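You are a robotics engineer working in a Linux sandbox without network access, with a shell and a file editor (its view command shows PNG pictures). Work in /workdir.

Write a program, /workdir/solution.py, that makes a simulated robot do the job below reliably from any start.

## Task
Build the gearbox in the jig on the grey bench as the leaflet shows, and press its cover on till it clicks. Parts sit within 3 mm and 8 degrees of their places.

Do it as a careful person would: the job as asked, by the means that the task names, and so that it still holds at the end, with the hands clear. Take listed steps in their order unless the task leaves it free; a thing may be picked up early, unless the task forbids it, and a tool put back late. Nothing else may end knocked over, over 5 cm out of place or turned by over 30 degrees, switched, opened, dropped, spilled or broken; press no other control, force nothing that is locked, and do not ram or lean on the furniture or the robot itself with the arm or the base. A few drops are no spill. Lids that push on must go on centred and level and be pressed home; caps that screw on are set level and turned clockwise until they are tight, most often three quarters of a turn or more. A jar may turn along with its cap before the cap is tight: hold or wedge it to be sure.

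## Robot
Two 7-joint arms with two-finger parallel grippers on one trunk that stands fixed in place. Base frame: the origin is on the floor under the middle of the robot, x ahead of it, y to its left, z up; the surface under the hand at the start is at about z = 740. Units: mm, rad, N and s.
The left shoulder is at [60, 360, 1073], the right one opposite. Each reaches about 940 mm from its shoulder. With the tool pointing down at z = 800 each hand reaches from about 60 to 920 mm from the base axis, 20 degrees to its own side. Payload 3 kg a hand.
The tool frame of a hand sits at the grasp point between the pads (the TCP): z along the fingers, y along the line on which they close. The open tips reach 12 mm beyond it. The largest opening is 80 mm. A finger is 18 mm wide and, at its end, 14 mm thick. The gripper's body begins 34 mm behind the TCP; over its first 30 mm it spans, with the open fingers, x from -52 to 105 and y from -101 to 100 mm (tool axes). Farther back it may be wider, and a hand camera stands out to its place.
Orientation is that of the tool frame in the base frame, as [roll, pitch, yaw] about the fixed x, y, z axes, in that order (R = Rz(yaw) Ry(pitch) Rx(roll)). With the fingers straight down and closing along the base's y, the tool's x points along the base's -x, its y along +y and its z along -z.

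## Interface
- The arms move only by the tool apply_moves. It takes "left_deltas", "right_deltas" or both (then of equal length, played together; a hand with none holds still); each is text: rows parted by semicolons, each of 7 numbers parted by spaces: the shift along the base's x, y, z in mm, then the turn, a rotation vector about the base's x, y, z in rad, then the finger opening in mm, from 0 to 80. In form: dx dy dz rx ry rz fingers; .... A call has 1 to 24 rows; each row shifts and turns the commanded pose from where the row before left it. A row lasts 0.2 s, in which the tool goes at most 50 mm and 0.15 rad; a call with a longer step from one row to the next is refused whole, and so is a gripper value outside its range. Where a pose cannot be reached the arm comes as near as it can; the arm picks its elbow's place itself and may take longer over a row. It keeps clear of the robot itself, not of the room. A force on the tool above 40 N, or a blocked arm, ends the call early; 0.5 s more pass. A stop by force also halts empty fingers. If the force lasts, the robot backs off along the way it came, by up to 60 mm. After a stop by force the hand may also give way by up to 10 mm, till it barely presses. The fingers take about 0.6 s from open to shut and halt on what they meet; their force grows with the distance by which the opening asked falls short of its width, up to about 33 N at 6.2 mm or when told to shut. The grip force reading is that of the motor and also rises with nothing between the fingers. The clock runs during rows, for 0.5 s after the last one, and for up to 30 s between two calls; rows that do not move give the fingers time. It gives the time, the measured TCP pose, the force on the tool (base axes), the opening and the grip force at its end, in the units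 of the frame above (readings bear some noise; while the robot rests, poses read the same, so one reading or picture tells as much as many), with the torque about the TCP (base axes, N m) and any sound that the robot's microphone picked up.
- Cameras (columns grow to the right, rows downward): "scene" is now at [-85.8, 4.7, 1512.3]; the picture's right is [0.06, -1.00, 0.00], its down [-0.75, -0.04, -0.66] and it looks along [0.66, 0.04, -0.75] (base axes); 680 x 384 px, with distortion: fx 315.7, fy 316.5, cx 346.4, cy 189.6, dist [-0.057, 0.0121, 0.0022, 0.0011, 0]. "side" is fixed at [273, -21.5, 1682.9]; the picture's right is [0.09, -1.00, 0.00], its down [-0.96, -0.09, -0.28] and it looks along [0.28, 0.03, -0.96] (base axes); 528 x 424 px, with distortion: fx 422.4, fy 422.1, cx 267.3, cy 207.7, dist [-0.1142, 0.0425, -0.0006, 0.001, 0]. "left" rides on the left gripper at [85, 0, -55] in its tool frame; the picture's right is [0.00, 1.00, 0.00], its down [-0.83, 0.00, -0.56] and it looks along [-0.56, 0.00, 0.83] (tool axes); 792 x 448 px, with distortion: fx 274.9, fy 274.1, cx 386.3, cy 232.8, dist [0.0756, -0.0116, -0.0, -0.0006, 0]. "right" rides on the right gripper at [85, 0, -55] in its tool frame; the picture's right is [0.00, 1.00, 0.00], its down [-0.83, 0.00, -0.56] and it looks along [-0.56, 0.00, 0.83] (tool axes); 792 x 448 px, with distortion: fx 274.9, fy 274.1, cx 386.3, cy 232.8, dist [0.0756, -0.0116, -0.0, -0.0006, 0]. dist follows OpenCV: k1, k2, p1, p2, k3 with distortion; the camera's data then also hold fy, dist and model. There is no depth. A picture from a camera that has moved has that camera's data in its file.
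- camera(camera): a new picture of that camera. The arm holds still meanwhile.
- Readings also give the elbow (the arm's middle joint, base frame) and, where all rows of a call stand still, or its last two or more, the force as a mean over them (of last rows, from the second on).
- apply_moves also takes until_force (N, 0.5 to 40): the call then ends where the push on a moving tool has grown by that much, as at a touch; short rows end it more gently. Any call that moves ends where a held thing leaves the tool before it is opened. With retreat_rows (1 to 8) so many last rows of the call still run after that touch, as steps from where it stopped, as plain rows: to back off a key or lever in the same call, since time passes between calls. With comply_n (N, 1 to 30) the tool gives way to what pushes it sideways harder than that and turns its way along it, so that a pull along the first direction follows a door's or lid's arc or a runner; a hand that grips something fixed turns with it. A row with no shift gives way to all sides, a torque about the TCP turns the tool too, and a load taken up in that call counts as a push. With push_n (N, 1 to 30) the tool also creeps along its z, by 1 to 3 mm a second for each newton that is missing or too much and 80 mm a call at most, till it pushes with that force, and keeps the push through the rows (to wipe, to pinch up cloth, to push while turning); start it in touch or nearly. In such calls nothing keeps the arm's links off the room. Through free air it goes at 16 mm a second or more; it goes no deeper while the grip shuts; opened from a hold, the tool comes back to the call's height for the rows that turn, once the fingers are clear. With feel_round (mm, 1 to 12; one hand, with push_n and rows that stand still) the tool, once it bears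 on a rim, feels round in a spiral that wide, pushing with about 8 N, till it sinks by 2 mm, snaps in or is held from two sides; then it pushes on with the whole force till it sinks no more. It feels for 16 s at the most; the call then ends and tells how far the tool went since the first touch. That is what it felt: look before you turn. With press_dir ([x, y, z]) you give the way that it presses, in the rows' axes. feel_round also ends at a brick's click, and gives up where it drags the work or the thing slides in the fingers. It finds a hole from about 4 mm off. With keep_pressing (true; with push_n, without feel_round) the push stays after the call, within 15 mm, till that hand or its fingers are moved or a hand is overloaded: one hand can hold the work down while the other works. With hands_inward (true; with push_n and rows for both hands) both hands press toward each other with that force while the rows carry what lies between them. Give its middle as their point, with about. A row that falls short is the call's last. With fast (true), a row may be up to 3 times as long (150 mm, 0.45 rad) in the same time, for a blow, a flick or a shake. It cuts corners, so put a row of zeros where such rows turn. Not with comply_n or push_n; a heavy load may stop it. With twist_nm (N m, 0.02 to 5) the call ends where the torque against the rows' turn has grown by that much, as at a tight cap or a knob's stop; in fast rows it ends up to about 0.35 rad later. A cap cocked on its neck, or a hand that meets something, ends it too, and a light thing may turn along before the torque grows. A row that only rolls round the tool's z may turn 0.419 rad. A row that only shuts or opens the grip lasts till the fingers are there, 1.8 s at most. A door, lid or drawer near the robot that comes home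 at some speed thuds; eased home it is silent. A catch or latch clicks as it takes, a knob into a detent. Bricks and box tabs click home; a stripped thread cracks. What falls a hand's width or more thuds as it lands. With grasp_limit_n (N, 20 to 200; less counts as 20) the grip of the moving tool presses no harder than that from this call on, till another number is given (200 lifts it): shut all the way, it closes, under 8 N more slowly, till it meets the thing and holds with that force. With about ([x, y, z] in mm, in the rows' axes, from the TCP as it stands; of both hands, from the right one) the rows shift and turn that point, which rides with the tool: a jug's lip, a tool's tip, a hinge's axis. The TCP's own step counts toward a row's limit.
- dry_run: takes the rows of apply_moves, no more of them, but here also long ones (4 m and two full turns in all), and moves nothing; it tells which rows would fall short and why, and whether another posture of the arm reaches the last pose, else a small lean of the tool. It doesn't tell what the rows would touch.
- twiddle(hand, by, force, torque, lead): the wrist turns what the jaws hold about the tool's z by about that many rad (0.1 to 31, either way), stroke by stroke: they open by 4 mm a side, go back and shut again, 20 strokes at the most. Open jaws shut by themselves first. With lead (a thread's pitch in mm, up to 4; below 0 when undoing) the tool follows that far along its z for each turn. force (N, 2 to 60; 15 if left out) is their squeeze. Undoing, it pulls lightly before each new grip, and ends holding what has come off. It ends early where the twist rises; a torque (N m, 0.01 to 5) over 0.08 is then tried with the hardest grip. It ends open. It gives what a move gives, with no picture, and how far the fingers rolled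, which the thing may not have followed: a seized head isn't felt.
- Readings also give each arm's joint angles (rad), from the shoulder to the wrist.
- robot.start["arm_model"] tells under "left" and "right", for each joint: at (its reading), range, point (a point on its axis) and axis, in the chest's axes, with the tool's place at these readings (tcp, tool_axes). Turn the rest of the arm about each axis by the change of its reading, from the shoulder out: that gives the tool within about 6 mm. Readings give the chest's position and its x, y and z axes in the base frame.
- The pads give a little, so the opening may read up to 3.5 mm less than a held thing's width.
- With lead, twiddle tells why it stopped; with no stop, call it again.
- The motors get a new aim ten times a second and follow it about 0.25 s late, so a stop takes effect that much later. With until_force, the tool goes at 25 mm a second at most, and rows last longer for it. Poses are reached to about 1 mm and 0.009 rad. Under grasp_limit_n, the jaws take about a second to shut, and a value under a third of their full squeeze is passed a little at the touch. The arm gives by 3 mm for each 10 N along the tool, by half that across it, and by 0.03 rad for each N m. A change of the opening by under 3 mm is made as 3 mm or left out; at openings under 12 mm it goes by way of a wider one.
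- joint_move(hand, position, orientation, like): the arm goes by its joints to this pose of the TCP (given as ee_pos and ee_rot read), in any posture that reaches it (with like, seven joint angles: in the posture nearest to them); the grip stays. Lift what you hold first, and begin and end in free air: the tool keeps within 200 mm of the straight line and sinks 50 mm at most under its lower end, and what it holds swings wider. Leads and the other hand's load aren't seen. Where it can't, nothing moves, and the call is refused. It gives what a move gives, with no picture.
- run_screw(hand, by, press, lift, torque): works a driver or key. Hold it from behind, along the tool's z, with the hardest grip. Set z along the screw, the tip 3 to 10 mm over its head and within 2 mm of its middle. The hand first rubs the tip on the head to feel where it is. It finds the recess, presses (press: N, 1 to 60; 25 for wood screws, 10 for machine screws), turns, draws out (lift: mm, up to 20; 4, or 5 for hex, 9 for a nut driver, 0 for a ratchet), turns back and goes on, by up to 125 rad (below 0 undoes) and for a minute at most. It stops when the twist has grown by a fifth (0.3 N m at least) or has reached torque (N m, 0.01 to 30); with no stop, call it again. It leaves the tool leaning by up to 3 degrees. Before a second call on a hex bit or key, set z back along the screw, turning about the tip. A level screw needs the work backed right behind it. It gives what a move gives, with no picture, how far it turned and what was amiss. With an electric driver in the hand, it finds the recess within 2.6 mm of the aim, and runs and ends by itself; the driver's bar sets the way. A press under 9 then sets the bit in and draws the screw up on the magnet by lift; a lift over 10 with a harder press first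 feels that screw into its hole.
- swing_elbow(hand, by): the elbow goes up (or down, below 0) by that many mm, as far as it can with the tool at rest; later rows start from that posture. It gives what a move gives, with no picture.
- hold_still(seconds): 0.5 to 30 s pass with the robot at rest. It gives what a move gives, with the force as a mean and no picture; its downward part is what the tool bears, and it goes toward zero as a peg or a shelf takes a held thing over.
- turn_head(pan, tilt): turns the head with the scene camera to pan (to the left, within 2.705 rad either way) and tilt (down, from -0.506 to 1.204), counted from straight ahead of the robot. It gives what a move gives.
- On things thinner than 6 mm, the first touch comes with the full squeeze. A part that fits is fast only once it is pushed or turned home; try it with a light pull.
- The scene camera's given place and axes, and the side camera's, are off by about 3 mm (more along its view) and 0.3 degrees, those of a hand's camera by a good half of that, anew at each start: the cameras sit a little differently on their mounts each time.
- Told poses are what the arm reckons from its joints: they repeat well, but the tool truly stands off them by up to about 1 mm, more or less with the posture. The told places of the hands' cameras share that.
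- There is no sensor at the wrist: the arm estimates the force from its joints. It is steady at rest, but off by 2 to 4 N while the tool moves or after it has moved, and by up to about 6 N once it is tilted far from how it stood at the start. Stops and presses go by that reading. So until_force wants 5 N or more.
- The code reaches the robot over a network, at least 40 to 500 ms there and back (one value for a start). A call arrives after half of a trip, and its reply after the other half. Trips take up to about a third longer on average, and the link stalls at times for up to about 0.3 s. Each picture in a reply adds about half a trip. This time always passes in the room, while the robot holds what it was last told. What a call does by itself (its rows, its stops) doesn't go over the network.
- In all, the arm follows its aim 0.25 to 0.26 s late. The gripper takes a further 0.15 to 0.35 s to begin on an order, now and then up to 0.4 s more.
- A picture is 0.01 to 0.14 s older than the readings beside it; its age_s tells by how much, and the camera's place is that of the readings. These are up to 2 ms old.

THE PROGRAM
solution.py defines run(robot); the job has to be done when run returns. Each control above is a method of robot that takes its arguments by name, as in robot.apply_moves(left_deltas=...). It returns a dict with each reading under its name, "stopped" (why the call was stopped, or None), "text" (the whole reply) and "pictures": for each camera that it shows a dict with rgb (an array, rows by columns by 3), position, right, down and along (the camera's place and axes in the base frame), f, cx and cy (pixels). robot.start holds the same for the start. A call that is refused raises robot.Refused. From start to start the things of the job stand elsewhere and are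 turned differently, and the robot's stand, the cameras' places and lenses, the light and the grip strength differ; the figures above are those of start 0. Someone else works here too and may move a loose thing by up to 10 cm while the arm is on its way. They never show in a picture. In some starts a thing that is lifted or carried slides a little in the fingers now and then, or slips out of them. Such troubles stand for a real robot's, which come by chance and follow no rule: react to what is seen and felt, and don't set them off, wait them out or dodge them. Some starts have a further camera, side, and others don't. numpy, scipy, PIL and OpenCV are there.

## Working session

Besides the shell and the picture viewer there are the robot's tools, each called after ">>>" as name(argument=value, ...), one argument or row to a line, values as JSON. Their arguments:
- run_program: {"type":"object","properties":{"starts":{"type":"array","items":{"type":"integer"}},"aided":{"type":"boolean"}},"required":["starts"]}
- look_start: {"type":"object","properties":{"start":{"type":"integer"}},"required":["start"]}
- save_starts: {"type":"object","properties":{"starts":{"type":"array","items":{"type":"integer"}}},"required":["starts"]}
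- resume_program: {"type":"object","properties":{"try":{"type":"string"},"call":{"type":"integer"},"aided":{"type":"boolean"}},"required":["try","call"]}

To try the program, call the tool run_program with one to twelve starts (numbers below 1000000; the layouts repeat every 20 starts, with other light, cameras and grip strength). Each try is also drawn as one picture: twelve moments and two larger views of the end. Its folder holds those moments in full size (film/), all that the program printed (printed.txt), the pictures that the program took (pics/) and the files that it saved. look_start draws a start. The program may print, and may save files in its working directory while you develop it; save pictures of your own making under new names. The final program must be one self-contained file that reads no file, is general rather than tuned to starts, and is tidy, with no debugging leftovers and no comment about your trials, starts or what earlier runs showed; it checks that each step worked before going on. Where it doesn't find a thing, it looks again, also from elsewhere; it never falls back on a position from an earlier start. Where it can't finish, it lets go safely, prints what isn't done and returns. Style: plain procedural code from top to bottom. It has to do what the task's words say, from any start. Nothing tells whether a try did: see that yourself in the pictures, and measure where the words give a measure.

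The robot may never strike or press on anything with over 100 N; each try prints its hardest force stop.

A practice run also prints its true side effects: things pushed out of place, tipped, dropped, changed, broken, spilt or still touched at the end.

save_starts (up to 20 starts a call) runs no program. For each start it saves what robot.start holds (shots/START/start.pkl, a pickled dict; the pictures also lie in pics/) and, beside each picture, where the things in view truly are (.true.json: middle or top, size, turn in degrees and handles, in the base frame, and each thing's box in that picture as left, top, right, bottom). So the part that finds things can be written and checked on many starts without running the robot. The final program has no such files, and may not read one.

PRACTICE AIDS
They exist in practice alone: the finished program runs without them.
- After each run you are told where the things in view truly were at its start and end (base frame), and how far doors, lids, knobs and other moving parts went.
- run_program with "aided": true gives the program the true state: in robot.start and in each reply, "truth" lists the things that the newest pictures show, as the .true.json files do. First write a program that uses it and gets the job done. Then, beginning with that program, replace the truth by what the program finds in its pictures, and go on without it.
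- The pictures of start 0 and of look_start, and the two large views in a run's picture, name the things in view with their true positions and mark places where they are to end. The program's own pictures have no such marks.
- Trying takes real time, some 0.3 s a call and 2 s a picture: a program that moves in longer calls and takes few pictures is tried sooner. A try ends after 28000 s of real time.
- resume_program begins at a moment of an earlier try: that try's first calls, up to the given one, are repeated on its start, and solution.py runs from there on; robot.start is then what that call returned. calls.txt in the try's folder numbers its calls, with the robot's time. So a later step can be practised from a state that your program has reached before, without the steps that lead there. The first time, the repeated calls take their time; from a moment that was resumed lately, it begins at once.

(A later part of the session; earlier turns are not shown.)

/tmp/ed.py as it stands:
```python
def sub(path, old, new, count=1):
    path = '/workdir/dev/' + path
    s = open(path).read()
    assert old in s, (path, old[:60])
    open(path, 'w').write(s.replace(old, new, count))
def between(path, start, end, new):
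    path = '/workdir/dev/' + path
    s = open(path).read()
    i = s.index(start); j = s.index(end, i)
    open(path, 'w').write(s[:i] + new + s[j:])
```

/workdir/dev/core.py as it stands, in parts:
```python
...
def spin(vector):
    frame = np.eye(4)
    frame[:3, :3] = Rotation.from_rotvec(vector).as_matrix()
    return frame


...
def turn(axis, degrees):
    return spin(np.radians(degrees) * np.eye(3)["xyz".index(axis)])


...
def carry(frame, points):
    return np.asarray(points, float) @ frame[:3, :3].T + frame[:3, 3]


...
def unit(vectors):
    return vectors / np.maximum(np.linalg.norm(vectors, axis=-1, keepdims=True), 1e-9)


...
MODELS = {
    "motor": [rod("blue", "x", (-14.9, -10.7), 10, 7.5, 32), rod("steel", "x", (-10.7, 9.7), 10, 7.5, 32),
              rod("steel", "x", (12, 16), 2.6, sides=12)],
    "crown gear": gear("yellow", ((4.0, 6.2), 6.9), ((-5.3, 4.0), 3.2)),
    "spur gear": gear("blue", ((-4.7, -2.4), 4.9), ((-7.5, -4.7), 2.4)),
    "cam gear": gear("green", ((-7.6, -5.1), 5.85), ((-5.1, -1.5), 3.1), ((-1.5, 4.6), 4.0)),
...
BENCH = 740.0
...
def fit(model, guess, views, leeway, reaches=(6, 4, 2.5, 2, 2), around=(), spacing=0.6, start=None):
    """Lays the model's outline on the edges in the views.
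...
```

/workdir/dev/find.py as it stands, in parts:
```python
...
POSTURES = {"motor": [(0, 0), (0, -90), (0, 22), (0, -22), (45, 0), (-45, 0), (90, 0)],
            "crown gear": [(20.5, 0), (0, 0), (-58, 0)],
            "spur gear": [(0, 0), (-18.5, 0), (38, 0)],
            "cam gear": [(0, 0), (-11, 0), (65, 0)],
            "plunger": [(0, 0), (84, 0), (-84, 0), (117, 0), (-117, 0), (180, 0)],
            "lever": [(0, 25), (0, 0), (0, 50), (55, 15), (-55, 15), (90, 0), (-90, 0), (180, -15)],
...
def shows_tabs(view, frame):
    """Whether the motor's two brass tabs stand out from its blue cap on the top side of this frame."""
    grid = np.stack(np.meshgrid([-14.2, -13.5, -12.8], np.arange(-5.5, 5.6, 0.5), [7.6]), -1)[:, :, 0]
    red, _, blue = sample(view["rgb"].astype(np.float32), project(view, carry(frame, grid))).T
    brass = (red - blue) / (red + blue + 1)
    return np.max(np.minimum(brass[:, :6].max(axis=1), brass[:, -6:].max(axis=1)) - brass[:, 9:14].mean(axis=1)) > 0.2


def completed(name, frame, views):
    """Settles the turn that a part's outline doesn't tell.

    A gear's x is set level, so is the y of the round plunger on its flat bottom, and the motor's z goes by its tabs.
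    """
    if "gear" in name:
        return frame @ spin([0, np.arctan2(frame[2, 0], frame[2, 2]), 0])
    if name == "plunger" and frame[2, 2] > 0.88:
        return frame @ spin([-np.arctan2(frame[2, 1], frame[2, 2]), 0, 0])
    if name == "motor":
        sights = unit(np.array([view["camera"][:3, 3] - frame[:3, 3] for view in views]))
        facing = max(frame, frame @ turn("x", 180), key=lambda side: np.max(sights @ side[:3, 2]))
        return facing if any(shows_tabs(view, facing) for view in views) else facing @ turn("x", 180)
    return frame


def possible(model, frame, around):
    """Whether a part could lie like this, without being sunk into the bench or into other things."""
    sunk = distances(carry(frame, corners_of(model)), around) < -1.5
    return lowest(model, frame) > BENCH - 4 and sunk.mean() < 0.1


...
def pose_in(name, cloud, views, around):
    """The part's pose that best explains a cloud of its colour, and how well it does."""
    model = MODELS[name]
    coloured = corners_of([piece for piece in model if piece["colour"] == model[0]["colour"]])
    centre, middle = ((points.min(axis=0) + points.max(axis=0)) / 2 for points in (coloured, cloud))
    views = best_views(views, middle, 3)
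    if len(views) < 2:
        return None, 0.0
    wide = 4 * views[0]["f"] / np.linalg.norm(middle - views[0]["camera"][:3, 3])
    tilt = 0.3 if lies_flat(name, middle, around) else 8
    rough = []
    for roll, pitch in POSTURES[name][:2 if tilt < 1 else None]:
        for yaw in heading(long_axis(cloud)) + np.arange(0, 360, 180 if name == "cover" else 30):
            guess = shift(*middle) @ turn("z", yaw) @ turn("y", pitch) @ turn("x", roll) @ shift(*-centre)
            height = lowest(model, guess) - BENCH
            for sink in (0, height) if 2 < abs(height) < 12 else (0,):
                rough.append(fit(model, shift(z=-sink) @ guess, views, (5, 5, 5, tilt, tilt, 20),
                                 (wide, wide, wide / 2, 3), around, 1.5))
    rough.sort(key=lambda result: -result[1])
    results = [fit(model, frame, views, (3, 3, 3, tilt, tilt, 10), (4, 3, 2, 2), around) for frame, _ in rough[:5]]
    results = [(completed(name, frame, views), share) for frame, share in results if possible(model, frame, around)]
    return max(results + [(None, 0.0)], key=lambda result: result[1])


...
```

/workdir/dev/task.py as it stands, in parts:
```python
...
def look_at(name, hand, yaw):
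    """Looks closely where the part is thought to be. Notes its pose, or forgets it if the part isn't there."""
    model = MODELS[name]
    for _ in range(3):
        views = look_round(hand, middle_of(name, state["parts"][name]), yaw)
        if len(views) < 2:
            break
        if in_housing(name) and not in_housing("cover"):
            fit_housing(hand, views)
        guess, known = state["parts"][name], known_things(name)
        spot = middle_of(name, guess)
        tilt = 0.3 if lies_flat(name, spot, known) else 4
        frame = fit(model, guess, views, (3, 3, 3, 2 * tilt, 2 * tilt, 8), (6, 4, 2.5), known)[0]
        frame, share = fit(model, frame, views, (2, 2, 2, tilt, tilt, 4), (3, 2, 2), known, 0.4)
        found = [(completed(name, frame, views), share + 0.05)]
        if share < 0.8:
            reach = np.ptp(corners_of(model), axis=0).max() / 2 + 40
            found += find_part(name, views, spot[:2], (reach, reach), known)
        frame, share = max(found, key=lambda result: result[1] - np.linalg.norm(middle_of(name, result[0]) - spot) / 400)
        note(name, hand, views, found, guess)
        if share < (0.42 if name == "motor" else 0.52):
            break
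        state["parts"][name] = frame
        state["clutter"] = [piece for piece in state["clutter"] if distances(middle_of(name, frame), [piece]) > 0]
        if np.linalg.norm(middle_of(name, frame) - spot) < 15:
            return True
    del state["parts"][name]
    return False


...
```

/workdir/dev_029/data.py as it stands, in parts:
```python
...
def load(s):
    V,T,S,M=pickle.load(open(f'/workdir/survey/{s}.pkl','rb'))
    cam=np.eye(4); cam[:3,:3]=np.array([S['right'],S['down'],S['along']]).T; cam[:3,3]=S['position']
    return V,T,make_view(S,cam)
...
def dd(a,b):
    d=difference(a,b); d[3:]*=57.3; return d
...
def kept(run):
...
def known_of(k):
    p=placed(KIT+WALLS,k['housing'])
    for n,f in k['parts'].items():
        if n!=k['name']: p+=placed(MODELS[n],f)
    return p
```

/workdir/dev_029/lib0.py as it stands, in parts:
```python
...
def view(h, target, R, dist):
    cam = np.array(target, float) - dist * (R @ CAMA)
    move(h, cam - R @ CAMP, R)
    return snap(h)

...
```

```bash
cd /workdir; cat dev/motion.py dev/log.py dev/x.py; cat /tmp/l.sh; cat /tmp/ed.py; cat dev/data.py dev/viz.py; cat /tmp/k.py
```

```text
# ---------------------------------------------------------------- moving

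PARKING = {"left": (400, 500, 1000), "right": (330, -600, 950)}


def tool(hand):
    frame = shift(*state["readings"][hand + "_ee_pos"])
    frame[:3, :3] = Rotation.from_euler("xyz", state["readings"][hand + "_ee_rot"]).as_matrix()
    return frame


def opening(hand):
    return state["readings"][hand + "_finger_gap"]


def gaps_of(hand):
    return (round(opening(hand)),) * 2


def push_on(hand):
    return np.linalg.norm(state["readings"][hand + "_wrist_force"])


def holding(hand, width):
    return state["readings"][hand + "_finger_force"] > 5 and max(0.5, width - 3.7) < opening(hand) < width + 1


def upright(x, y, z, yaw=0.0):
    return shift(x, y, z) @ turn("z", yaw) @ DOWN


def steps(start, end, pace):
    """The straight way from start to end in equal steps: their count, and the shift and turn of each."""
    travel = end[:3, 3] - start[:3, 3]
    twist = Rotation.from_matrix(end[:3, :3] @ start[:3, :3].T).as_rotvec()
    count = int(max(1, np.ceil(np.linalg.norm(travel) / pace), np.ceil(np.linalg.norm(twist) / 0.14)))
    return count, travel / count, twist / count


def deltas(hand, rows):
    return {hand + "_deltas": "; ".join(" ".join("%.5f" % value for value in row) for row in rows)}


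def play(hand, rows, **options):
    for first in range(0, len(rows), 24):
        state["readings"] = state["robot"].apply_moves(**deltas(hand, rows[first:first + 24]), **options)
        state["sounds"] += str(state["readings"].get("heard") or "")
        if state["readings"]["stopped"]:
            return False
    return True


def go(hand, *frames, pace=40.0, **options):
    """Moves through the frames in straight lines. Returns whether the hand got there unhindered."""
    rows, start, gap = [], state["aim"][hand], state["gap"][hand]
    if np.any(np.abs(difference(start, tool(hand))) > [1.5] * 3 + [0.015] * 3):
        start = tool(hand)
    for frame in frames:
        count, travel, twist = steps(start, frame, pace)
        rows += [[*travel, *twist, gap]] * count + [[0] * 6 + [gap]]
        start = frame
    arrived = play(hand, rows, **options) and np.all(np.abs(difference(start, tool(hand))) < [4] * 3 + [0.04] * 3)
    state["aim"][hand] = start if arrived else tool(hand)
    return arrived


def grip(hand, gap):
    state["gap"][hand] = gap
    play(hand, [[0] * 6 + [gap]] * 2)
    return opening(hand)


def settle(hand, held, goal, within):
    """Brings held (a frame in the tool's axes) to goal, to within so many mm along the goal's axes.

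    The joints move in small steps, so slightly different aims are tried till one lands well.
    """
    bias = np.zeros(6)
    for attempt in range(40):
        dither = state["random"].uniform(-1, 1, 6) * [0.2, 0.2, 0.2, 0.005, 0.005, 0.005] * (attempt > 0)
        if not go(hand, nudged(goal, bias + dither) @ inverse(held), pace=8) or push_on(hand) > 10:
            return False
        error = difference(goal, tool(hand) @ held)
        if np.all(np.abs(error[:3]) <= np.array(within) * (1 + attempt / np.array([25, 25, 10]))):
            return True
        bias = np.clip(bias - error / (attempt + 3), *np.outer([-1, 1], [1.5, 1.5, 0.7] + [0.015] * 3))
    return False


def swing(hand, start, end):
    """Frames on the way from start to end, such that the wrist turns within its range and a leaning tool is righted."""
    first, last = wrist_angle(hand, start), wrist_angle(hand, end)
    far = abs(last - first + bearing(hand, end) - bearing(hand, start)) > 100
    frames = []
    for share in np.linspace(0, 1, 4)[[start[2, 2] > -0.87, far, far, end[2, 2] > -0.87]]:
        frame = shift(*(start[:3, 3] + share * (end[:3, 3] - start[:3, 3]))) @ DOWN
        frames.append(frame @ turn("z", wrist_angle(hand, frame) - first - share * (last - first)))
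    return frames + [end]


def way_room(hand, frames, pieces):
    """The least room that the hand has on its way through the frames."""
    least, start = 5.0, tool(hand)
    for frame in frames:
        count, travel, twist = steps(start, frame, 20)
        for k in range(1, count + 1):
            between = spin(k * twist) @ start
            between[:3, 3] = start[:3, 3] + k * travel
            least = min(least, room(between, gaps_of(hand), pieces))
        start = frame
    return least


def travel(hand, goal, without=None):
    """Goes to goal over the things on the bench, drawing back from tall ones where it has to."""
    start, pieces, ways = tool(hand), obstacles(without), []
    for back, height in ((0, 800), (0, 840), (50, 840), (100, 860), (170, 880)):
        up, over = (shift(z=max(0.0, height - frame[2, 3])) @ frame for frame in (start, goal))
        frames = [up, shift(-back) @ up] + swing(hand, shift(-back) @ up, shift(-back) @ over) + [over, goal]
        frames = [frame for frame, last in zip(frames, [start] + frames) if np.abs(frame - last).max() > 1e-6]
        ways.append((way_room(hand, frames, pieces), frames))
        if ways[-1][0] >= min(5.0, room(goal, gaps_of(hand), pieces)) - 0.5:
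            break
    least, frames = max(ways, key=lambda way: way[0])
    return least > -2 and go(hand, *frames)


def in_reach(hand, goal):
    rows, start = [], tool(hand)
    for frame in swing(hand, start, shift(z=50) @ goal) + [goal]:
        count, travel, twist = steps(start, frame, 40)
        rows.append([*count * travel, *count * twist, state["gap"][hand]])
        start = frame
    return "short" not in state["robot"].dry_run(**deltas(hand, rows))["text"]


def park(hand):
    """Takes the hand aside. An arm that has wound itself up gets its first posture back there."""
    joints = hand + "_joint angles"
    home = state["robot"].start[joints]
    if travel(hand, upright(*PARKING[hand])) and abs(state["readings"][joints][2] - home[2]) < 1.2:
        return
    go(hand, shift(z=max(0.0, 900 - tool(hand)[2, 3])) @ tool(hand))
    with suppress(state["robot"].Refused):
        state["readings"] = state["robot"].joint_move(
            hand=hand, position=list(PARKING[hand]), orientation=[np.pi, 0, np.pi], like=list(home))
        state["aim"][hand] = tool(hand)


def use(hand):
    """Clears the work area of the other hand."""
    state["hand"] = hand
    for other, place in PARKING.items():
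        if other != hand and np.linalg.norm(tool(other)[:3, 3] - place) > 10:
            park(other)


# ---------------------------------------------------------------- looking

def take_picture(camera):
    return state["robot"].camera(camera=camera)["pictures"][camera]


def look(hand):
    return make_view(take_picture(hand), tool(hand) @ state["mount"][hand], placed(fingers(opening(hand)), tool(hand)))


def look_from_head(pan, tilt):
    state["readings"] = state["robot"].turn_head(pan=pan, tilt=tilt)
    picture = take_picture("scene")
    camera = shift(*picture["position"])
    camera[:3, :3] = np.transpose([picture["right"], picture["down"], picture["along"]])
    return make_view(picture, camera)


def calibrate(hand):
    shots = []
    for gap in (25, 80):
        grip(hand, gap)
        shots.append((take_picture(hand), opening(hand)))
    state["mount"][hand], share = fit_mount(shots)
    return share


def survey(x, offset):
    """Pictures of the whole work area from both hands."""
    views = []
    for hand, side in (("left", 1), ("right", -1)):
        use(hand)
        grip(hand, 80)
        for frame in [shift(x, side * (y + offset), 890) @ turn("y", 15) @ DOWN for y in (400, 280, 160, 40)] + [
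                upright(x - 40, side * 130, 900)]:
            if travel(hand, frame):
                views.append(look(hand))
    return views


def viewpoints(hand, spot, yaw):
    """Three poses from which the hand sees the spot closely, turned as nearly to yaw as there is room for."""
    pieces = obstacles()
    choices = sorted((abs(twist) / 30 + back / 20 + rise / 15, twist, back, rise)
                     for twist in range(-150, 181, 30) for back in (0, 25, 50) for rise in (0, 25))
    for _, twist, back, rise in choices:
        place = shift(*spot[:2], max(spot[2], BENCH + 12) + 35 + rise) @ turn("z", yaw + twist)
        frames = [place @ shift(x - back, y) @ DOWN for x, y in ((0, -40), (0, 40), (15, 0), (40, 0), (65, 0))]
        usable = list(takewhile(lambda frame: strain(hand, frame) < 1 and room(frame, (80, 80), pieces) > 3, frames))
        if len(usable) > 2:
            return usable[:2] + usable[-1:]
    return []


def look_round(hand, spot, yaw):
    use(hand)
    grip(hand, 80)
    return [look(hand) for frame in viewpoints(hand, spot, yaw) if travel(hand, frame)]


# DEBUG
import pickle, time
np.set_printoptions(precision=1, suppress=True, linewidth=170)
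LOG, TR, KEEP = [], {}, []
NAMES = {'motor': 'pinion motor', 'crown gear': 'yellow crown gear', 'spur gear': 'blue spur gear', 'cam gear': 'green cam gear', 'plunger': 'white plunger', 'lever': 'black lever', 'cover': 'labelled cover', 'housing': 'open housing'}
CALLS = [0]
def log(*a):
    with open('log.txt', 'a') as f: print('%4d %4.0f' % (CALLS[0], state['readings']['t']), *a, file=f)
def dd(a, b):
    d = difference(a, b); d[3:] *= 57.3; return d
def take_picture(camera):
    r = state["robot"].camera(camera=camera)
    for t in r.get('truth', []): TR[t['name']] = t
    return r["pictures"][camera]
def tr(name, F=None):
    t = TR.get(NAMES[name])
    if not t: return ''
    return 'T%s y%d t%d' % (np.array(t['centre']) - middle_of(name, F) if F is not None else np.array(t['centre']), t['yaw'], t['tilt'])
def keep(tag, views, name, frame, **k):
    with open('keep.pkl', 'ab') as f:
        pickle.dump(dict(tag=tag, views=[dict(v, maps={}, rgb=cv2.imencode('.png', v['rgb'])[1]) for v in views], name=name, frame=frame, housing=state['housing'], parts=dict(state['parts']), truth=dict(TR), call=CALLS[0], **k), f)
def descr(F):
    return '%s y%d p%d r%d' % (F[:3, 3], (yaw_of(F) + 180) % 360 - 180, np.degrees(np.arcsin(F[2, 0])), np.degrees(np.arcsin(F[2, 1])))
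def note(name, hand, views, found, guess):
    F, s = max(found, key=lambda r: r[1])
    e = dd(state['housing'] @ SEATS[name], F)
    log('look', name, hand, ['%.2f' % r[1] for r in found], 'SEAT %s' % e if np.linalg.norm(e[:3]) < 15 else 'at %s moved %s' % (F[:3, 3], dd(guess, F)), tr(name, F), 'H', state['housing'][:3, 3])
    keep('look', views, name, F, guess=guess)
def note_hand(name, hand, view, frame, seen, share):
    sight = unit(middle_of(name, frame) - view["camera"][:3, 3]); d = middle_of(name, seen) - middle_of(name, frame)
    r = view['camera'][:3, 0]; extra = ''
    H = state['housing']
    if np.linalg.norm(frame[:2, 3] - H[:2, 3]) < 45 and name != 'cover':
        around = placed(JIG, H) + placed(MODELS[name], frame) + [p for n, f in state['parts'].items() for p in placed(MODELS[n], f)]
        H2, s2 = fit(HOUSING, H, [view], (2, 2, .01, .01, .01, 1), around=around, spacing=1)
        extra = 'Hagain %s %.2f' % (dd(H @ shift(SEATS[name][0, 3]), H2 @ shift(SEATS[name][0, 3]))[[0, 1, 5]], s2)
    log('   hand', np.array([d @ r, d @ np.cross(sight, r), d @ sight]), dd(frame, seen)[3:], '%.2f' % share, 'gap', opening(hand), tr(name, frame), extra)
    keep('hand', [view], name, frame, tool=tool(hand), seen=seen)
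def note_plan(name, p):
    if p is None: log('NO PLAN', name)
    else: log('plan', name, p['hand'], 'seat' if p['seats'] else 'RELAY', 'c%.1f' % p['cost'], p['gaps'], 'take', descr(p['take']), 'put', descr(p['put']), 'drop %.1f' % (p['put'] @ inverse(p['held']) - state['housing'] @ SEATS[name])[2, 3])
def note_press(hand, force):
    log('press', force, '%.1f' % (tool(hand)[2, 3] - state['housing'][2, 3] - TIP), state['readings'].get('heard'), state['readings'][hand + '_wrist_force'])
class Spy:
    def __init__(self, robot): self.robot = robot; self.start = robot.start; self.Refused = robot.Refused
    def __getattr__(self, key):
        def call(**k):
            r = getattr(self.robot, key)(**k); CALLS[0] += 1
            if r.get('stopped') or r.get('heard'): log('!!', key, {a: b for a, b in k.items() if 'deltas' not in a}, r.get('stopped'), r.get('heard'))
            return r
        return call
def wrap(name, show=lambda r: not r):
    f = globals()[name]
    def g(*a, **k):
        r = f(*a, **k)
        if show(r): log('..', name, [x for x in a if isinstance(x, (str, int))], r if np.isscalar(r) or r is None else '')
        return r
    globals()[name] = g
for n in ('travel', 'settle', 'in_reach', 'look_at', 'fit_housing'): wrap(n)
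wrap('take', lambda r: r is None); wrap('search', lambda r: True); wrap('nudge', lambda r: True); wrap('calibrate', lambda r: True)
_ready = get_ready
def get_ready():
    r = _ready()
    t = TR.get('gearbox leaflet')
    if t:
        L = shift(*t['centre'][:2], 740) @ turn('z', t['yaw'] + 90) @ shift(-96.5)
        log('leaflet', [carry(inverse(L), p['corners'][[0, 3]])[:, :2].ravel() for p in state['leaflets']])
    log('ready', [n for n in MODELS if n not in state['parts'] or NAMES[n] in TR and np.linalg.norm(np.array(TR[NAMES[n]]['centre']) - middle_of(n, state['parts'][n])) > 5], len(state['clutter']))
    return r
_run = run
def run(robot):
    t0 = time.time()
    _run(Spy(robot))
    log('end', round(time.time() - t0))
def revive(robot, run_, call):
    K = []
    with open(f'/workdir/runs/{run_}/keep.pkl', 'rb') as f:
        while True:
            try: K.append(pickle.load(f))
            except EOFError: break
    k = [k for k in K if k['call'] <= call][-1]
    state.clear()
    state.update(robot=robot, readings=robot.hold_still(seconds=0.5), mount={}, parts=k['parts'], leaflets=[], housing=k['housing'], jig=k['housing'],
                 edge=k['housing'][0, 3] - 365, clutter=[], doubts=[], measured_by=None, hand="left", sounds="", random=np.random.default_rng(0))
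    state["aim"] = {hand: tool(hand) for hand in SHOULDERS}
    state['gap'] = {hand: 80.0 for hand in SHOULDERS}
    for j in K:
        if j['tag'] == 'hand':
            m = inverse(j['tool']) @ j['views'][0]['camera']
            L = [l for l in open(f'/workdir/runs/{run_}/log.txt') if ' plan ' in l and int(l.split()[0]) <= j['call']][-1]
            state['mount']['left' if ' left ' in L else 'right'] = m
    return k
def trial():
    n = int(open('/tmp/trial.txt').read()); open('/tmp/trial.txt', 'w').write(str(n + 1)); return n
def run(robot):
    k = revive(robot, '031_start42', 258); hand = 'left'; name = 'cam gear'
    u, v = [(0, 0.6), (0, -0.6), (1.0, -0.25), (-1.0, -0.25), (0, 0.3), (0.5, -0.25)][trial()]
    state['gap'][hand] = 8.7
    held = inverse(k['tool']) @ k['frame']; goal = state['housing'] @ shift(u, v, 7.5) @ SEATS[name]
    go(hand, goal @ inverse(held), until_force=8); settle(hand, held, goal, (0.2, 0.15, 0.5))
    e = dd(goal, tool(hand) @ held)
    let_go(hand, 17.7); state['parts'][name] = state['housing'] @ SEATS[name]
    look_at(name, hand, -90)
    print(u, v, e, dd(state['housing'] @ SEATS[name], state['parts'][name]))
# usage: l.sh run from to
tail -n +4 /workdir/runs/$1/log.txt | awk -v a=${2:-0} -v b=${3:-9999} '$1>=a && $1<=b' | grep -v "${4:-   hand}" | sed 's/ H \[.*//; s/; the commanded pose.*//; s/  */ /g; s/\[ /[/g; s/the force on the tool changed by as much as was asked/touch/; s/apply_moves//' | cut -c1-190
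def sub(path, old, new, count=1):
    path = '/workdir/dev/' + path
    s = open(path).read()
    assert old in s, (path, old[:60])
    open(path, 'w').write(s.replace(old, new, count))
def between(path, start, end, new):
    path = '/workdir/dev/' + path
    s = open(path).read()
    i = s.index(start); j = s.index(end, i)
    open(path, 'w').write(s[:i] + new + s[j:])
import sys; sys.path.insert(0,'/workdir/dev')
import pickle, numpy as np
from viz import *
def load(s):
    V,T,S,M=pickle.load(open(f'/workdir/survey/{s}.pkl','rb'))
    cam=np.eye(4); cam[:3,:3]=np.array([S['right'],S['down'],S['along']]).T; cam[:3,3]=S['position']
    return V,T,make_view(S,cam)
NAMES={'motor':'pinion motor','crown gear':'yellow crown gear','spur gear':'blue spur gear','cam gear':'green cam gear','plunger':'white plunger','lever':'black lever','cover':'labelled cover','housing':'open housing'}
def tframe(T,name):
    t=T[NAMES[name]]; F = shift(*t['centre']) @ turn('z', t['yaw'])
    if 'crown' in name: F = F @ turn('x', 20.5 if t['tilt']>10 else t['tilt'])
    if 'lever' in name: F = F @ (turn('y', t['tilt']) if t['tilt']<80 else turn('x',90)) @ shift(-5, 0, .75)
    if 'cover' in name: F = F @ turn('x',t['tilt']) @ shift(0, 0, -4.5)
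    if 'housing' in name: F = F @ shift(0, 0, 6)
    return F
def load2(s): return pickle.load(open(f'/workdir/survey2/{s}.pkl','rb'))
def dd(a,b):
    d=difference(a,b); d[3:]*=57.3; return d
def leaf(T):
    t=T['gearbox leaflet']; return shift(*t['centre'][:2],740)@turn('z',t['yaw']+90)@shift(-96.5)
def kept(run):
    out=[]
    with open(f'/workdir/runs/{run}/keep.pkl','rb') as f:
        while True:
            try: k=pickle.load(f)
            except EOFError: break
            for v in k['views']: v['rgb']=cv2.imdecode(v['rgb'],1)
            k['run']=run; out.append(k)
    return out
def known_of(k):
    p=placed(KIT+WALLS,k['housing'])
    for n,f in k['parts'].items():
        if n!=k['name']: p+=placed(MODELS[n],f)
    return p
import sys; sys.path.insert(0,'/workdir/dev')
import numpy as np, cv2
import core
from core import *
np.set_printoptions(precision=2, suppress=True, linewidth=170)
def zoom(view, target, w, h, s, marks=(), gamma=.75, right=None):
    """Virtual view centred on target with s px/mm; marks = list of (points, rgb)."""
    t=np.asarray(target,float); eye=view['camera'][:3,3]; d=t-eye; n=unit(d)
    r=unit(np.cross(n,[0,0,1.])) if right is None else unit(np.asarray(right,float)-n*(n@np.asarray(right,float)))
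    dn=np.cross(n,r)
    U,V=np.meshgrid((np.arange(int(w*s))+.5)/s-w/2,(np.arange(int(h*s))+.5)/s-h/2)
    im=sample(view['rgb'],project(view,t+U[...,None]*r+V[...,None]*dn))
    im=(255*(im/255.)**gamma).astype(np.uint8)
    for P,c in marks:
        if len(P)==0: continue
        Q=np.asarray(P)-eye; Q=Q*(d@d)/(Q@d)[:,None]-d
        for a,b in zip((Q@r+w/2)*s-.5,(Q@dn+h/2)*s-.5):
            if 0<=a<im.shape[1]-1 and 0<=b<im.shape[0]-1: im[int(round(b)),int(round(a))]=c
    return im
def over(view, model, frame, w, h, s, around=(), target=None, **k):
    P=outline(model,frame,view,around,2.5/s)[0]
    return zoom(view, frame[:3,3] if target is None else target, w,h,s,[(P,(0,255,255))],**k)
def flat(view, frame, w, h, s, gamma=.75):
    U,V=np.meshgrid((np.arange(int(w*s))+.5)/s-w/2,h/2-(np.arange(int(h*s))+.5)/s)
    im=sample(view['rgb'],project(view,carry(frame,np.stack([U,V,0*U],-1))))
    return (255*(im/255.)**gamma).astype(np.uint8)
def sheet(ims,cols,out='/tmp/a.png',labels=None):
    H=max(i.shape[0] for i in ims); W=max(i.shape[1] for i in ims)
    ims=[np.ascontiguousarray(np.pad(i,((0,H-i.shape[0]),(0,W-i.shape[1]),(0,0)))[:,:,::-1]) for i in ims]
    if labels:
        for i,l in zip(ims,labels): cv2.putText(i,str(l),(3,14),0,0.45,(0,255,255),1)
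    while len(ims)%cols: ims.append(ims[0]*0)
    cv2.imwrite(out,np.vstack([np.hstack(ims[i:i+cols]) for i in range(0,len(ims),cols)]))
import sys; sys.path.insert(0,'/workdir/dev')
from data import *
ims=[];lab=[]
for a in sys.argv[1:]:
    run,calls=a.split(':'); K=kept(run)
    for c in calls.split(','):
        seat=c.endswith('s'); c=int(c.rstrip('s'))
        for k in K:
            if k['call']==c:
                n=k['name']; F=k['housing']@SEATS[n] if seat else k['frame']; e=140 if n=='cover' else 50
                for v in k['views']:
                    ims.append(over(v,MODELS[n],F,e,e*.8,300/e,around=known_of(k),right=v['camera'][:3,0])); lab.append(f'{c} {n}')
sheet(ims,5 if len(ims)%3 else 3 if len(ims)<10 else 6,labels=lab)
```

```bash
cd /tmp; ls -lt /tmp/*.py /tmp/*.pkl | head -20; grep -l plD /tmp/*.py; ls /workdir/runs | tail -30 | tr '\n' ' '
```

```text
-rw-r--r-- 1 agent agent       646 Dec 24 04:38 /tmp/v.py
-rw-r--r-- 1 agent agent       318 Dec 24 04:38 /tmp/e1.py
-rw-r--r-- 1 agent agent 203129247 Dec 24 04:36 /tmp/plD.pkl
-rw-r--r-- 1 agent agent      1272 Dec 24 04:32 /tmp/h.py
-rw-r--r-- 1 agent agent       924 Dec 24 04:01 /tmp/t5.py
-rw-r--r-- 1 agent agent      1699 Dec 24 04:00 /tmp/p.py
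-rw-r--r-- 1 agent agent     65612 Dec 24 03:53 /tmp/solution_keep.py
-rw-r--r-- 1 agent agent       799 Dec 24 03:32 /tmp/c.py
-rw-r--r-- 1 agent agent       373 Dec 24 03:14 /tmp/ed.py
-rw-r--r-- 1 agent agent       408 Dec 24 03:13 /tmp/e.py
-rw-r--r-- 1 agent agent       359 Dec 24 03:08 /tmp/v3.py
-rw-r--r-- 1 agent agent       703 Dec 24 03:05 /tmp/v2.py
-rw-r--r-- 1 agent agent       426 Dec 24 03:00 /tmp/v1.py
-rw-r--r-- 1 agent agent       467 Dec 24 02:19 /tmp/k4.py
-rw-r--r-- 1 agent agent       783 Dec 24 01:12 /tmp/k3.py
-rw-r--r-- 1 agent agent       783 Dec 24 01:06 /tmp/k2.py
-rw-r--r-- 1 agent agent       615 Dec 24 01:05 /tmp/k.py
-rw-r--r-- 1 agent agent       455 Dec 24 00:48 /tmp/t6.py
-rw-r--r-- 1 agent agent      1050 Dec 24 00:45 /tmp/p2.py
-rw-r--r-- 1 agent agent      1634 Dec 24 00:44 /tmp/poses19.pkl
/tmp/v.py
022_start5 023_start14 024_start12 025_start12 026_start20 026_start21 026_start24 026_start25 026_start26 026_start28 027_start6 028_start5 028_start6 029_start40 029_start41 029_start44 029_start48 030_start40 031_start42 031_start43 031_start45 031_start46 031_start47 031_start49 031_start50 031_start51 032_start42 033_start42 034_start42 035_start42 
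```

```bash
cd /tmp; cat v.py e1.py h.py; python - <<'E'
import pickle
D=pickle.load(open('/tmp/plD.pkl','rb'))
print(type(D),len(D)); d=D[0]
print(type(d), [type(x) for x in d] if not isinstance(d,dict) else d.keys())
E
cat /workdir/runs/031_start42/printed.txt | head; ls /workdir/runs/031_start42
```

```text
import sys,glob,pickle; sys.path.insert(0,'/workdir/dev')
from data import *
R=[0,84,-84,117,-117,180]
D=pickle.load(open('/tmp/plD.pkl','rb')); M=MODELS['plunger']
out=[]
for run,call,t,res,V,kn in D:
    F=max(res,key=lambda r:r[1])[0]; F=F@spin([-np.arctan2(F[2,1],F[2,2]),0,0])
    res=[fit(M,F@turn('x',a),V,(2,2,2,.02,4,4),(3,2),kn,0.4) for a in R]
    s=np.array([x[1] for x in res])
    good=[j for j,a in enumerate(R) if abs(abs(a)-t)<10]
    out.append((round(max(s[good])-max(np.delete(s,good)),2), round(max(s[good])-s[0],2),run,call,t))
print([tuple(map(lambda x: x if isinstance(x,str) else float(x),o)) for o in sorted(out)[:14]])
from ed import *
between('core.py', '    "plunger": [rod', '    "lever": [rod', '''    "plunger": [rod("white", "x", (-15, 0), 3.95), block("white", (0, 3.9), (-3.6, 3.6), (-3.7, 3.5)),
                block("white", (3.9, 12), (-3.45, 3.45), (-3.7, -1)), block("white", (12, 14.8), (-3.45, 3.45), (-3.7, 2.7))],
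''')
import re,glob,sys,collections,numpy as np
np.set_printoptions(precision=1,suppress=True,linewidth=200)
rows=collections.defaultdict(list)
for f in sorted(sum((glob.glob(f'/workdir/runs/{a}*/log.txt') for a in sys.argv[1:]),[])):
    L=open(f).read().split('\n'); run=f.split('/')[-2][-2:]
    for i,l in enumerate(L):
        m=re.search(r'plan (.*?) (left|right) (seat|RELAY) c\S+ \((\S+),',l)
        if not m: continue
        H=[];out=''
        for l2 in L[i+1:]:
            if '   hand' in l2:
                a=re.findall(r'\[([^\]]*)\]',l2); H.append((np.array(a[0].split(),float),np.array(a[1].split(),float),float(re.search(r'\] (\d\.\d\d) gap',l2).group(1))))
            elif ' look ' in l2:
                s=re.search(r'SEAT \[([^\]]*)\]',l2)
                if s:
                    e=np.array(s.group(1).split(),float); out='ok' if np.linalg.norm(e[:3])<2 and np.linalg.norm(e[3:])<5.5 else 'BAD'
                break
            elif 'plan' in l2: break
        if len(H)==3: rows[m.group(1),m.group(4)].append((run,m.group(3)[0],out,H))
for k,v in sorted(rows.items()):
    print(k)
    print('  '+'; '.join('%s%s %s '%(r,t,o if o=='BAD' else '')+' '.join('%.1f,%.1f'%tuple(h[0][:2]) for h in H[1:])+' r%.0f'%np.abs(H[2][1]).max() for r,t,o,H in v))
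<class 'list'> 63
<class 'tuple'> [<class 'str'>, <class 'int'>, <class 'int'>, <class 'list'>, <class 'list'>, <class 'list'>]
The gearbox is built and its cover has clicked.
calls.txt
film
film.png
keep.pkl
log.txt
pics
printed.txt
solution.py
```

```bash
cd /workdir/runs; for n in "crown gear" "spur gear" "cam gear" "motor" "plunger" "lever"; do echo "== $n"; for f in 026*/log.txt 028*/log.txt 029*/log.txt 031*/log.txt; do grep " look $n" $f | grep SEAT | head -1 | sed "s/.*look $n//; s/\['[^]]*\] //; s/ T\[.*//; s/SEAT//" | tr -s ' ' | tr '\n' ';' | sed "s/^/ ${f:9:2}/"; done; echo; done
```

```text
== crown gear
 24 left [-0.2 -0.7 0.4 -1.9 -0. -1.2]; 25 left [ 0.2 0.3 0.5 -1.9 0.1 -1.7]; 40 left [ 0.1 0.2 0.6 -1.2 -0.1 -0.5]; 41 left [ 0.8 0.1 0.2 -2.6 -0. -0.5]; 44 left [ 0.5 -0.9 0.9 -2.7 0.1 -0.4]; 48 left [-0.4 -0.1 0.3 -1.7 -0.1 -0.2]; 42 left [ 0.7 0. 0.5 -1.8 0. -0.5]; 43 right [ 0.5 -0.3 0.5 -2.3 -0.4 0.4]; 45 right [ 2.8 -0.3 3. -1.1 -0.2 0.5]; 46 left [ 0.5 -0.4 0.4 -1.5 0.1 -0.9]; 47 left [-0.1 -0.5 0.1 -0.7 -0.2 -0.5]; 49 left [-0.5 0.3 0.5 -2.4 0.2 -0.9]; 50 left [-0.4 -0.1 0.7 -1.7 -0. -1. ]; 51 right [-0.1 -0.4 0.2 -1.7 -0.1 -0.5];
== spur gear
 24 left [ 0.7 -0.3 -0.3 -0.9 -0. -2.6]; 25 left [ 0.4 0.6 -0.1 1.3 0. -1.8]; 40 left [ 0.2 -0.1 0.3 0. -0.2 -0.6]; 41 left [ 0. -0.4 0.3 0.3 -0. 0.3]; 44 left [ 0.7 -0.4 -0.4 -2. 0.1 -0.8]; 48 left [ 0.5 -0.3 0.2 0.9 -0.1 -0.9]; 42 left [ 0.7 -0.3 0.1 -0.3 0. -1.5]; 43 right [ 0.2 0.1 -0.2 -1.6 -0.5 0.6]; 45 left [ 0.2 -0.1 0.3 1.3 -0.3 -1.5]; 46 left [ 0.2 -0.4 0. 0.3 0.1 0.6]; 47 left [ 0.1 0.1 0.4 -0.5 -0.1 0.3]; 49 left [0.2 0. 0.6 0.9 0.2 0.3]; 50 left [ 0.1 0.2 -0.1 -1.4 -0.1 0.4]; 51 left [ 0.1 -0. 0.1 0.7 -0.1 -0.9];
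== cam gear
 25 right [-0.5 0.2 0.1 0.2 -0. 0.3]; 40 left [ 0.2 0.1 0.4 1.4 -0.1 -0.3]; 41 left [ 0. -0.6 0.3 -0. -0.1 1.9]; 44 left [ 0.5 -0.6 0.6 0.4 0.2 0. ]; 48 left [ 0.3 -0.4 0. 0.1 -0.1 -0.1]; 42 left [ 2.7 1. 1.5 -8. -1.1 14.3]; 43 right [ 1.3 0.5 1.8 -8.6 -1.1 6.7]; 45 left [ 0.5 -0. 0.1 -0.3 -0.3 -1.4]; 46 left [ 0.3 0.2 0.2 1. 0.1 -1.1]; 47 left [-0.4 0.2 0.2 0.8 -0.1 -0.8]; 49 left [ 0.1 0.3 0.2 -0.9 0.3 0.7]; 50 left [ 0.7 0.2 0.1 0.6 -0.1 -0.2]; 51 left [-0.1 0.2 -0. 1.2 -0.1 0. ];
== motor
 20 right [ 1.1 -0.2 4.7 -0.8 -22.7 1.2]; 21 left [ 0.2 -0.5 0.3 0.2 5.7 -2.1]; 24 left [ 0.5 -0.2 0.1 -0.2 0.5 0.9]; 25 left [ 0.1 0.4 0.1 0.2 0.3 -0.4]; 26 right [ 1. -0. 4.6 0.4 -22.9 -0. ]; 28 right [ -0.6 0. 4.6 0.5 -20.6 0.7]; 40 left [ 4.7 0. 5.6 3.9 -23.2 0.4]; 41 left [ 0.6 0.3 -0.4 0.1 -0.3 -0. ]; 44 left [ 0.3 -0.5 -0.4 -0.5 0.3 -0.4]; 48 right [-0.3 -0.7 -0.1 0.1 -0.4 0.1]; 42 left [ 0.1 0.5 3.4 -0.1 27. 2.1]; 43 right [ 0.2 0.5 0.3 0. -1.3 -0.5]; 45 left [ 0.4 -0.3 -0.2 0.3 0.5 -0. ]; 46 right [-0.3 -0.5 -0.2 -0.4 -1.3 0.3]; 47 right [-0.6 -0.1 -0.1 0.4 -1.3 0. ]; 49 left [-0.1 -0.8 -0.6 0.5 -0.2 -0.3]; 50 left [-0.6 -0.6 -0.2 2.1 0.5 0.1]; 51 left [-0.4 -0.7 -0.4 0.3 0.5 -0.3];
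== plunger
 25 right [-0.2 0.3 0.5 1. -0.2 0. ]; 40 left [ 0.1 0.3 0.7 -0.1 -0.4 -0.5]; 41 right [-0.5 1.1 0.8 -7.2 0.2 -0.2]; 48 left [ 0.3 0.2 0.6 0.1 -0.3 0.4]; 42 left [ 0.2 1.1 0.7 -0.4 -0.5 -0.5]; 45 right [ -0.5 0.9 0.6 -32.3 -1.6 0.1]; 46 left [ 0.4 0.2 0.9 -0.2 -1.4 -0. ]; 47 right [ 0.1 0.3 0.5 -0.1 0.2 -0.1]; 49 left [ 0.2 0.1 1.1 -0.1 -1.3 -0.4]; 50 left [-0.2 0.7 0.3 -0.3 -0.4 1.7]; 51 right [ -1.1 -0.2 0.6 -80.5 0.4 -0. ];
== lever
 41 left [-0.2 0.4 0.6 2.7 1.2 -0.7]; 48 right [-0.8 -0.1 -0.3 2.3 0.1 1.2]; 42 right [-1. 0.3 -0. 3. -1.2 0.1]; 46 left [-0.2 0.3 0.4 1.5 0.4 1.2]; 47 right [-0.5 0. -0. 0.2 -1.2 -0.7]; 49 left [ 0.2 0.1 -0.2 -0.6 -0.9 0.3]; 50 left [0.4 0. 0.9 0.6 2.5 1.1];sed: -e expression #1, char 8: unknown option to 's'
sed: -e expression #1, char 8: unknown option to 's'
sed: -e expression #1, char 8: unknown option to 's'
sed: -e expression #1, char 8: unknown option to 's'
sed: -e expression #1, char 8: unknown option to 's'
sed: -e expression #1, char 8: unknown option to 's'
sed: -e expression #1, char 8: unknown option to 's'
sed: -e expression #1, char 8: unknown option to 's'
sed: -e expression #1, char 8: unknown option to 's'
sed: -e expression #1, char 8: unknown option to 's'
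sed: -e expression #1, char 8: unknown option to 's'
sed: -e expression #1, char 8: unknown option to 's'
```

```bash
cd /tmp; python h.py 029 031 | cut -c1-900
```

```text
('cam gear', '11.7')
  40s  0.0,-0.3 -0.1,0.3 r0; 41s  -0.0,-0.2 -0.1,-1.7 r2; 44s  0.0,-0.3 -0.0,0.5 r0; 48s  -0.0,-0.1 -0.0,0.3 r0; 42s BAD -0.1,-0.3 -0.1,0.1 r1; 43s BAD 0.6,-0.3 0.8,-0.0 r2; 45s  -0.2,-0.1 -0.1,0.3 r1; 46s  -0.2,-0.2 -0.1,0.2 r0; 47s  -0.0,0.3 -0.1,0.7 r1; 49R  0.0,-0.0 -0.1,0.3 r0; 50s  0.0,-0.0 0.0,0.4 r1; 51s  -0.0,-0.0 -0.0,0.4 r0
('cam gear', '12.2')
  42s BAD -0.3,-0.1 -0.1,-0.1 r2; 43s BAD 0.1,-0.2 0.2,-0.4 r3; 49s  -0.1,-0.4 -0.1,-0.6 r2
('cover', '24')
  41s  -0.0,0.0 0.0,0.0 r0; 48s  -0.1,-0.1 -0.1,-0.1 r2; 42s  -0.1,0.1 -0.1,0.1 r4; 46s  0.0,0.7 0.0,0.7 r1; 47s  -0.0,0.2 -0.0,0.1 r1; 49s  -0.1,-0.3 -0.1,-0.5 r2; 50s  -0.0,-0.0 -0.0,-0.0 r1
('cover', '72.1')
  48R  -0.1,-0.6 -0.0,-0.6 r1; 46R  -0.2,0.4 -0.2,0.4 r1; 49R  -0.2,1.5 -0.2,1.2 r1
('crown gear', '13.8')
  44R  -0.2,0.5 -0.2,0.5 r1; 50R  0.1,0.8 0.1,0.8 r1
('crown gear', '2.2')
  40s  -0.3,-0.0 0.0,-0.1 r2; 41s  -0.1,-0.0 0.0,0.2 r1; 44s  -0.1,-0.3 0.1,-0.3 r0; 48s  -0.0,0.3 0.1,0.5 r0; 42s  0.2,-0.1 0.3,0.0 r1; 43s  0.0,-0.3 -0.1,-0.3 r2; 45s BAD 0.1,-1.2 -0.0,-1.2 r1; 45s  -0.1,0.2 -0.0,0.1 r0; 46s  0.1,0.2 0.1,0.4 r1; 47s  0.0,0.8 0.3,0.7 r1; 49s  -0.1,-0.4 0.2,-0.6 r1; 50s  -0.1,-0.1 0.1,-0.1 r0; 51s  -0.1,-0.1 0.1,1.6 r2
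('lever', '13')
  46R  0.2,-2.1 -0.0,-0.0 r1; 46R  -0.2,0.7 -0.2,0.7 r3
('lever', '28.6')
  46R  0.1,0.8 -0.0,0.8 r4
('lever', '6.4')
  41R  -0.1,0.1 -0.0,0.0 r1; 41s  -0.1,0.2 -0.1,0.1 r1; 48s  -0.1,0.1 0.0,0.2 r2; 42s  0.0,0.2 -0.1,0.3 r1; 46s  0.1,-0.4 -0.1,-0.4 r1; 47s  0.0,0.9 0.2,1.0 r4; 49s  0.1,-0.0 -0.1,-0.1 r1; 50R  0.9,-0.5 -0.1,0.1 r2; 50s  -0.0,-0.3 -0.1,-0.3 r1
('motor', '20')
  40s  0.2,-0.4 0.2,-0.2 r3; 41R  -0.0,0.5 -0.0,0.5 r1; 41s  0.9,0.4 -0.0,0.3 r0; 44s  1.0,-0.2 -0.1,-0.1 r1; 48s  -0.0,0.0 0.0,-0.0 r1; 42s BAD 0.0,-0.1 0.1,0.0 r1; 42s  -0.1,0.2 -0.0,0.3 r1; 43s  0.1,-0.3 0.0,-0.3 r1; 45s  0.9,0.5 0.1,0.5 r0; 46R  0.1,0.1 0.1,0.0 r0; 46s  0.1,0.4 0.0,0.2 r1; 47s  -0.0,0.3 -0.0,0.2 r1; 49s  -0.7,-0.6 0.1,0.6 r1; 50s  0.1,0.1 -0.0,0.0 r0; 51s  0.1,0.3 0.0,0.4 r0
('plunger', '30')
  44R  -0.1,0.1 -0.1,-0.4 r4; 44R  -0.1,-0.1 -0.1,-0.2 r3; 44R  0.2,1.7 0.1,1.5 r3; 44R  -0.1,1.6 -0.1,1.4 r3; 44R  -0.2,2.2 -0.2,2.1 r4; 44R  0.1,1.9 0.3,1.7 r6; 44R  0.2,1.6 0.1,1.3 r3; 44R  -0.1,1.1 0.3,0.7 r4; 44R  -0.1,1.4 -0.1,1.2 r2; 44R  -0.1,2.4 -0.1,2.2 r2; 44R  -0.1,1.4 -0.2,1.3 r6; 42R  -0.0,-0.0 0.2,-0.2 r2; 42R  -0.2,1.0 -0.1,1.0 r3; 42R  0.1,0.8 -0.0,1.0 r4; 42R  0.1,1.0 -0.8,0.5 r2; 42R  -0.0,0.3 -0.3,0.9 r6; 45R  0.1,1.6 0.1,1.8 r5; 45R  -0.0,1.4 -0.1,1.3 r3; 50R  -0.1,-0.0 -0.0,-0.2 r0; 50R  -0.0,2.0 0.1,2.0 r2; 50R  0.3,1.6 0.3,1.9 r1; 51R  -0.0,0.2 0.2,-0.8 r5
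('plunger', '7.5')
  40s  -0.0,0.3 0.1,1.8 r7; 41s BAD 0.0,0.5 0.0,0.7 r1; 48s  0.0,0.2 0.1,2.0 r10; 42s  -0.2,1.1 0.1,2.7 r10; 45s BAD 0.0,0.2 -0.1,-0.3 r3; 46s  -0.0,0.2 -0.0,1.8 r9; 47s  0.0,-0.1 0.0,0.6 r4; 49s  0.1,0.1 -0.0,1.7 r8; 50s  -0.2,1.9 -0.1,3.2 r9; 51s BAD 0.2,-0.1 0.3,0.6 r5
('spur gear', '2.3')
  40s  -0.1,0.3 0.0,0.0 r1; 44s  0.0,0.2 0.1,-0.1 r1; 48s  -0.1,0.2 -0.2,-0.1 r0; 42s  -0.0,0.2 0.0,-0.1 r0; 43s  0.0,0.0 0.0,0.0 r0; 45s  -0.0,-0.0 0.0,-0.2 r0; 46s  0.1,0.1 0.0,-0.1 r1; 47s  0.0,0.2 0.1,0.1 r1; 49s  -0.0,-0.1 0.0,-0.3 r1; 50s  0.1,0.4 0.1,0.0 r1; 51s  -0.0,0.2 0.0,-0.1 r1
```

```bash
cd /tmp; cat > e1.py <<'E'
from ed import *
between('find.py', 'def completed(', 'def possible(', '''def completed(name, frame, share, views, around):
    """Settles the turn that a part's outline tells little about. Returns the frame and how well it fits.

    A gear's x is set level, the motor's z goes by its tabs, and the plunger is tried in each way that it can rest.
    """
    if "gear" in name:
        return frame @ spin([0, np.arctan2(frame[2, 0], frame[2, 2]), 0]), share
    if name == "motor":
        sights = unit(np.array([view["camera"][:3, 3] - frame[:3, 3] for view in views]))
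        facing = max(frame, frame @ turn("x", 180), key=lambda side: np.max(sights @ side[:3, 2]))
        return facing if any(shows_tabs(view, facing) for view in views) else facing @ turn("x", 180), share
    if name == "plunger":
        level = frame @ spin([-np.arctan2(frame[2, 1], frame[2, 2]), 0, 0])
        results = [fit(MODELS[name], level @ turn("x", roll), views, (2, 2, 2, 0.02, 4, 4), (3, 2), around, 0.4)
                   for roll, _ in POSTURES[name]]
        cradled = frame[2, 3] > BENCH + 10
        return max(results, key=lambda result: result[1] + 0.06 * (cradled and result[0][2, 2] > 0.9))
    return frame, share


''')
sub('find.py', '''    results = [(completed(name, frame, views), share) for frame, share in results if possible(model, frame, around)]
    return max(results + [(None, 0.0)], key=lambda result: result[1])
''', '''    results = [result for result in results if possible(model, result[0], around)]
    return completed(name, *max(results, key=lambda result: result[1]), views, around) if results else (None, 0.0)
''')
sub('task.py', '''        frame, share = fit(model, frame, views, (2, 2, 2, tilt, tilt, 4), (3, 2, 2), known, 0.4)
        found = [(completed(name, frame, views), share + 0.05)]
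''', '''        frame, share = fit(model, frame, views, (2, 2, 2, tilt, tilt, 4), (3, 2, 2), known, 0.4)
        frame, share = completed(name, frame, share, views, known)
        found = [(frame, share + 0.05)]
''')
E
python e1.py; cd /workdir; sh build.sh; cat > /tmp/v.py <<'E'
import sys,glob,pickle; sys.path.insert(0,'/workdir/dev'); sys.path.insert(0,'/workdir')
from data import *
import os
np.set_printoptions(precision=1)
for d in sorted(glob.glob('/workdir/runs/029*')+glob.glob('/workdir/runs/031*')):
    run=os.path.basename(d); o=[]
    for k in kept(run):
        if k['tag']=='hand' and k['name']=='plunger' and k['frame'][2,2]>0.9:
            v=k['views'][0]; F=k['frame']; M=MODELS['plunger']
            seen,s=fit(M,F,[v],(1.5,.3,1.5,2,3,1),around=known_of(k),spacing=.4)
            mid=lambda F: carry(F,(0,0,0))
            sight=unit(mid(F)-v['camera'][:3,3]); dv=mid(seen)-mid(F); r=v['camera'][:3,0]
            o.append('%d: %.1f,%.1f r%.0f s%.2f'%(k['call'],dv@r,dv@np.cross(sight,r),np.abs(dd(F,seen)[3:]).max(),s))
    print(run,' | '.join(o[-3:]))
E
OMP_NUM_THREADS=1 python /tmp/v.py
```

```text
029_start40 331: 0.0,0.2 r1 s0.89 | 338: -0.1,0.1 r1 s0.65 | 341: 0.2,1.6 r9 s0.77
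029_start41 305: 0.4,-0.2 r3 s1.00 | 311: 0.0,0.5 r0 s0.81 | 314: 0.0,0.8 r1 s0.99
029_start44 591: -0.2,1.4 r3 s0.90 | 786: -0.4,2.2 r3 s0.91 | 834: -0.1,1.4 r4 s0.94
029_start48 254: -0.1,0.0 r1 s0.92 | 261: 0.0,0.0 r1 s0.69 | 264: 0.2,1.6 r11 s0.71
031_start42 599: -0.2,-0.3 r0 s1.00 | 603: -0.1,0.9 r3 s0.88 | 606: -0.1,2.6 r9 s0.74
031_start43 
031_start45 485: -0.5,0.3 r5 s0.69 | 490: 0.0,0.3 r1 s0.89 | 493: -0.0,-0.2 r2 s0.96
031_start46 380: 0.2,0.1 r1 s0.95 | 392: -0.0,0.0 r0 s0.62 | 395: -0.0,1.2 r7 s0.74
031_start47 284: -0.1,-0.2 r1 s1.00 | 290: -0.0,-0.1 r0 s0.81 | 293: 0.0,0.7 r5 s0.94
031_start49 266: 0.1,-0.1 r0 s0.87 | 275: 0.1,-0.0 r1 s0.50 | 278: -0.1,1.5 r9 s0.72
031_start50 359: -0.1,-0.0 r0 s1.00 | 366: -0.1,1.8 r6 s0.76 | 369: -0.3,3.1 r9 s0.62
031_start51 274: -0.2,-0.1 r8 s0.77 | 281: 0.2,-0.1 r1 s1.00 | 284: 0.3,0.7 r6 s0.98
```

```bash
cd /tmp; OMP_NUM_THREADS=1 python k.py 031_start42:603,606 031_start50:366,369 031_start49:275,278 029_start48:261,264 029_start41:311,314
```

```text
(no output)
```

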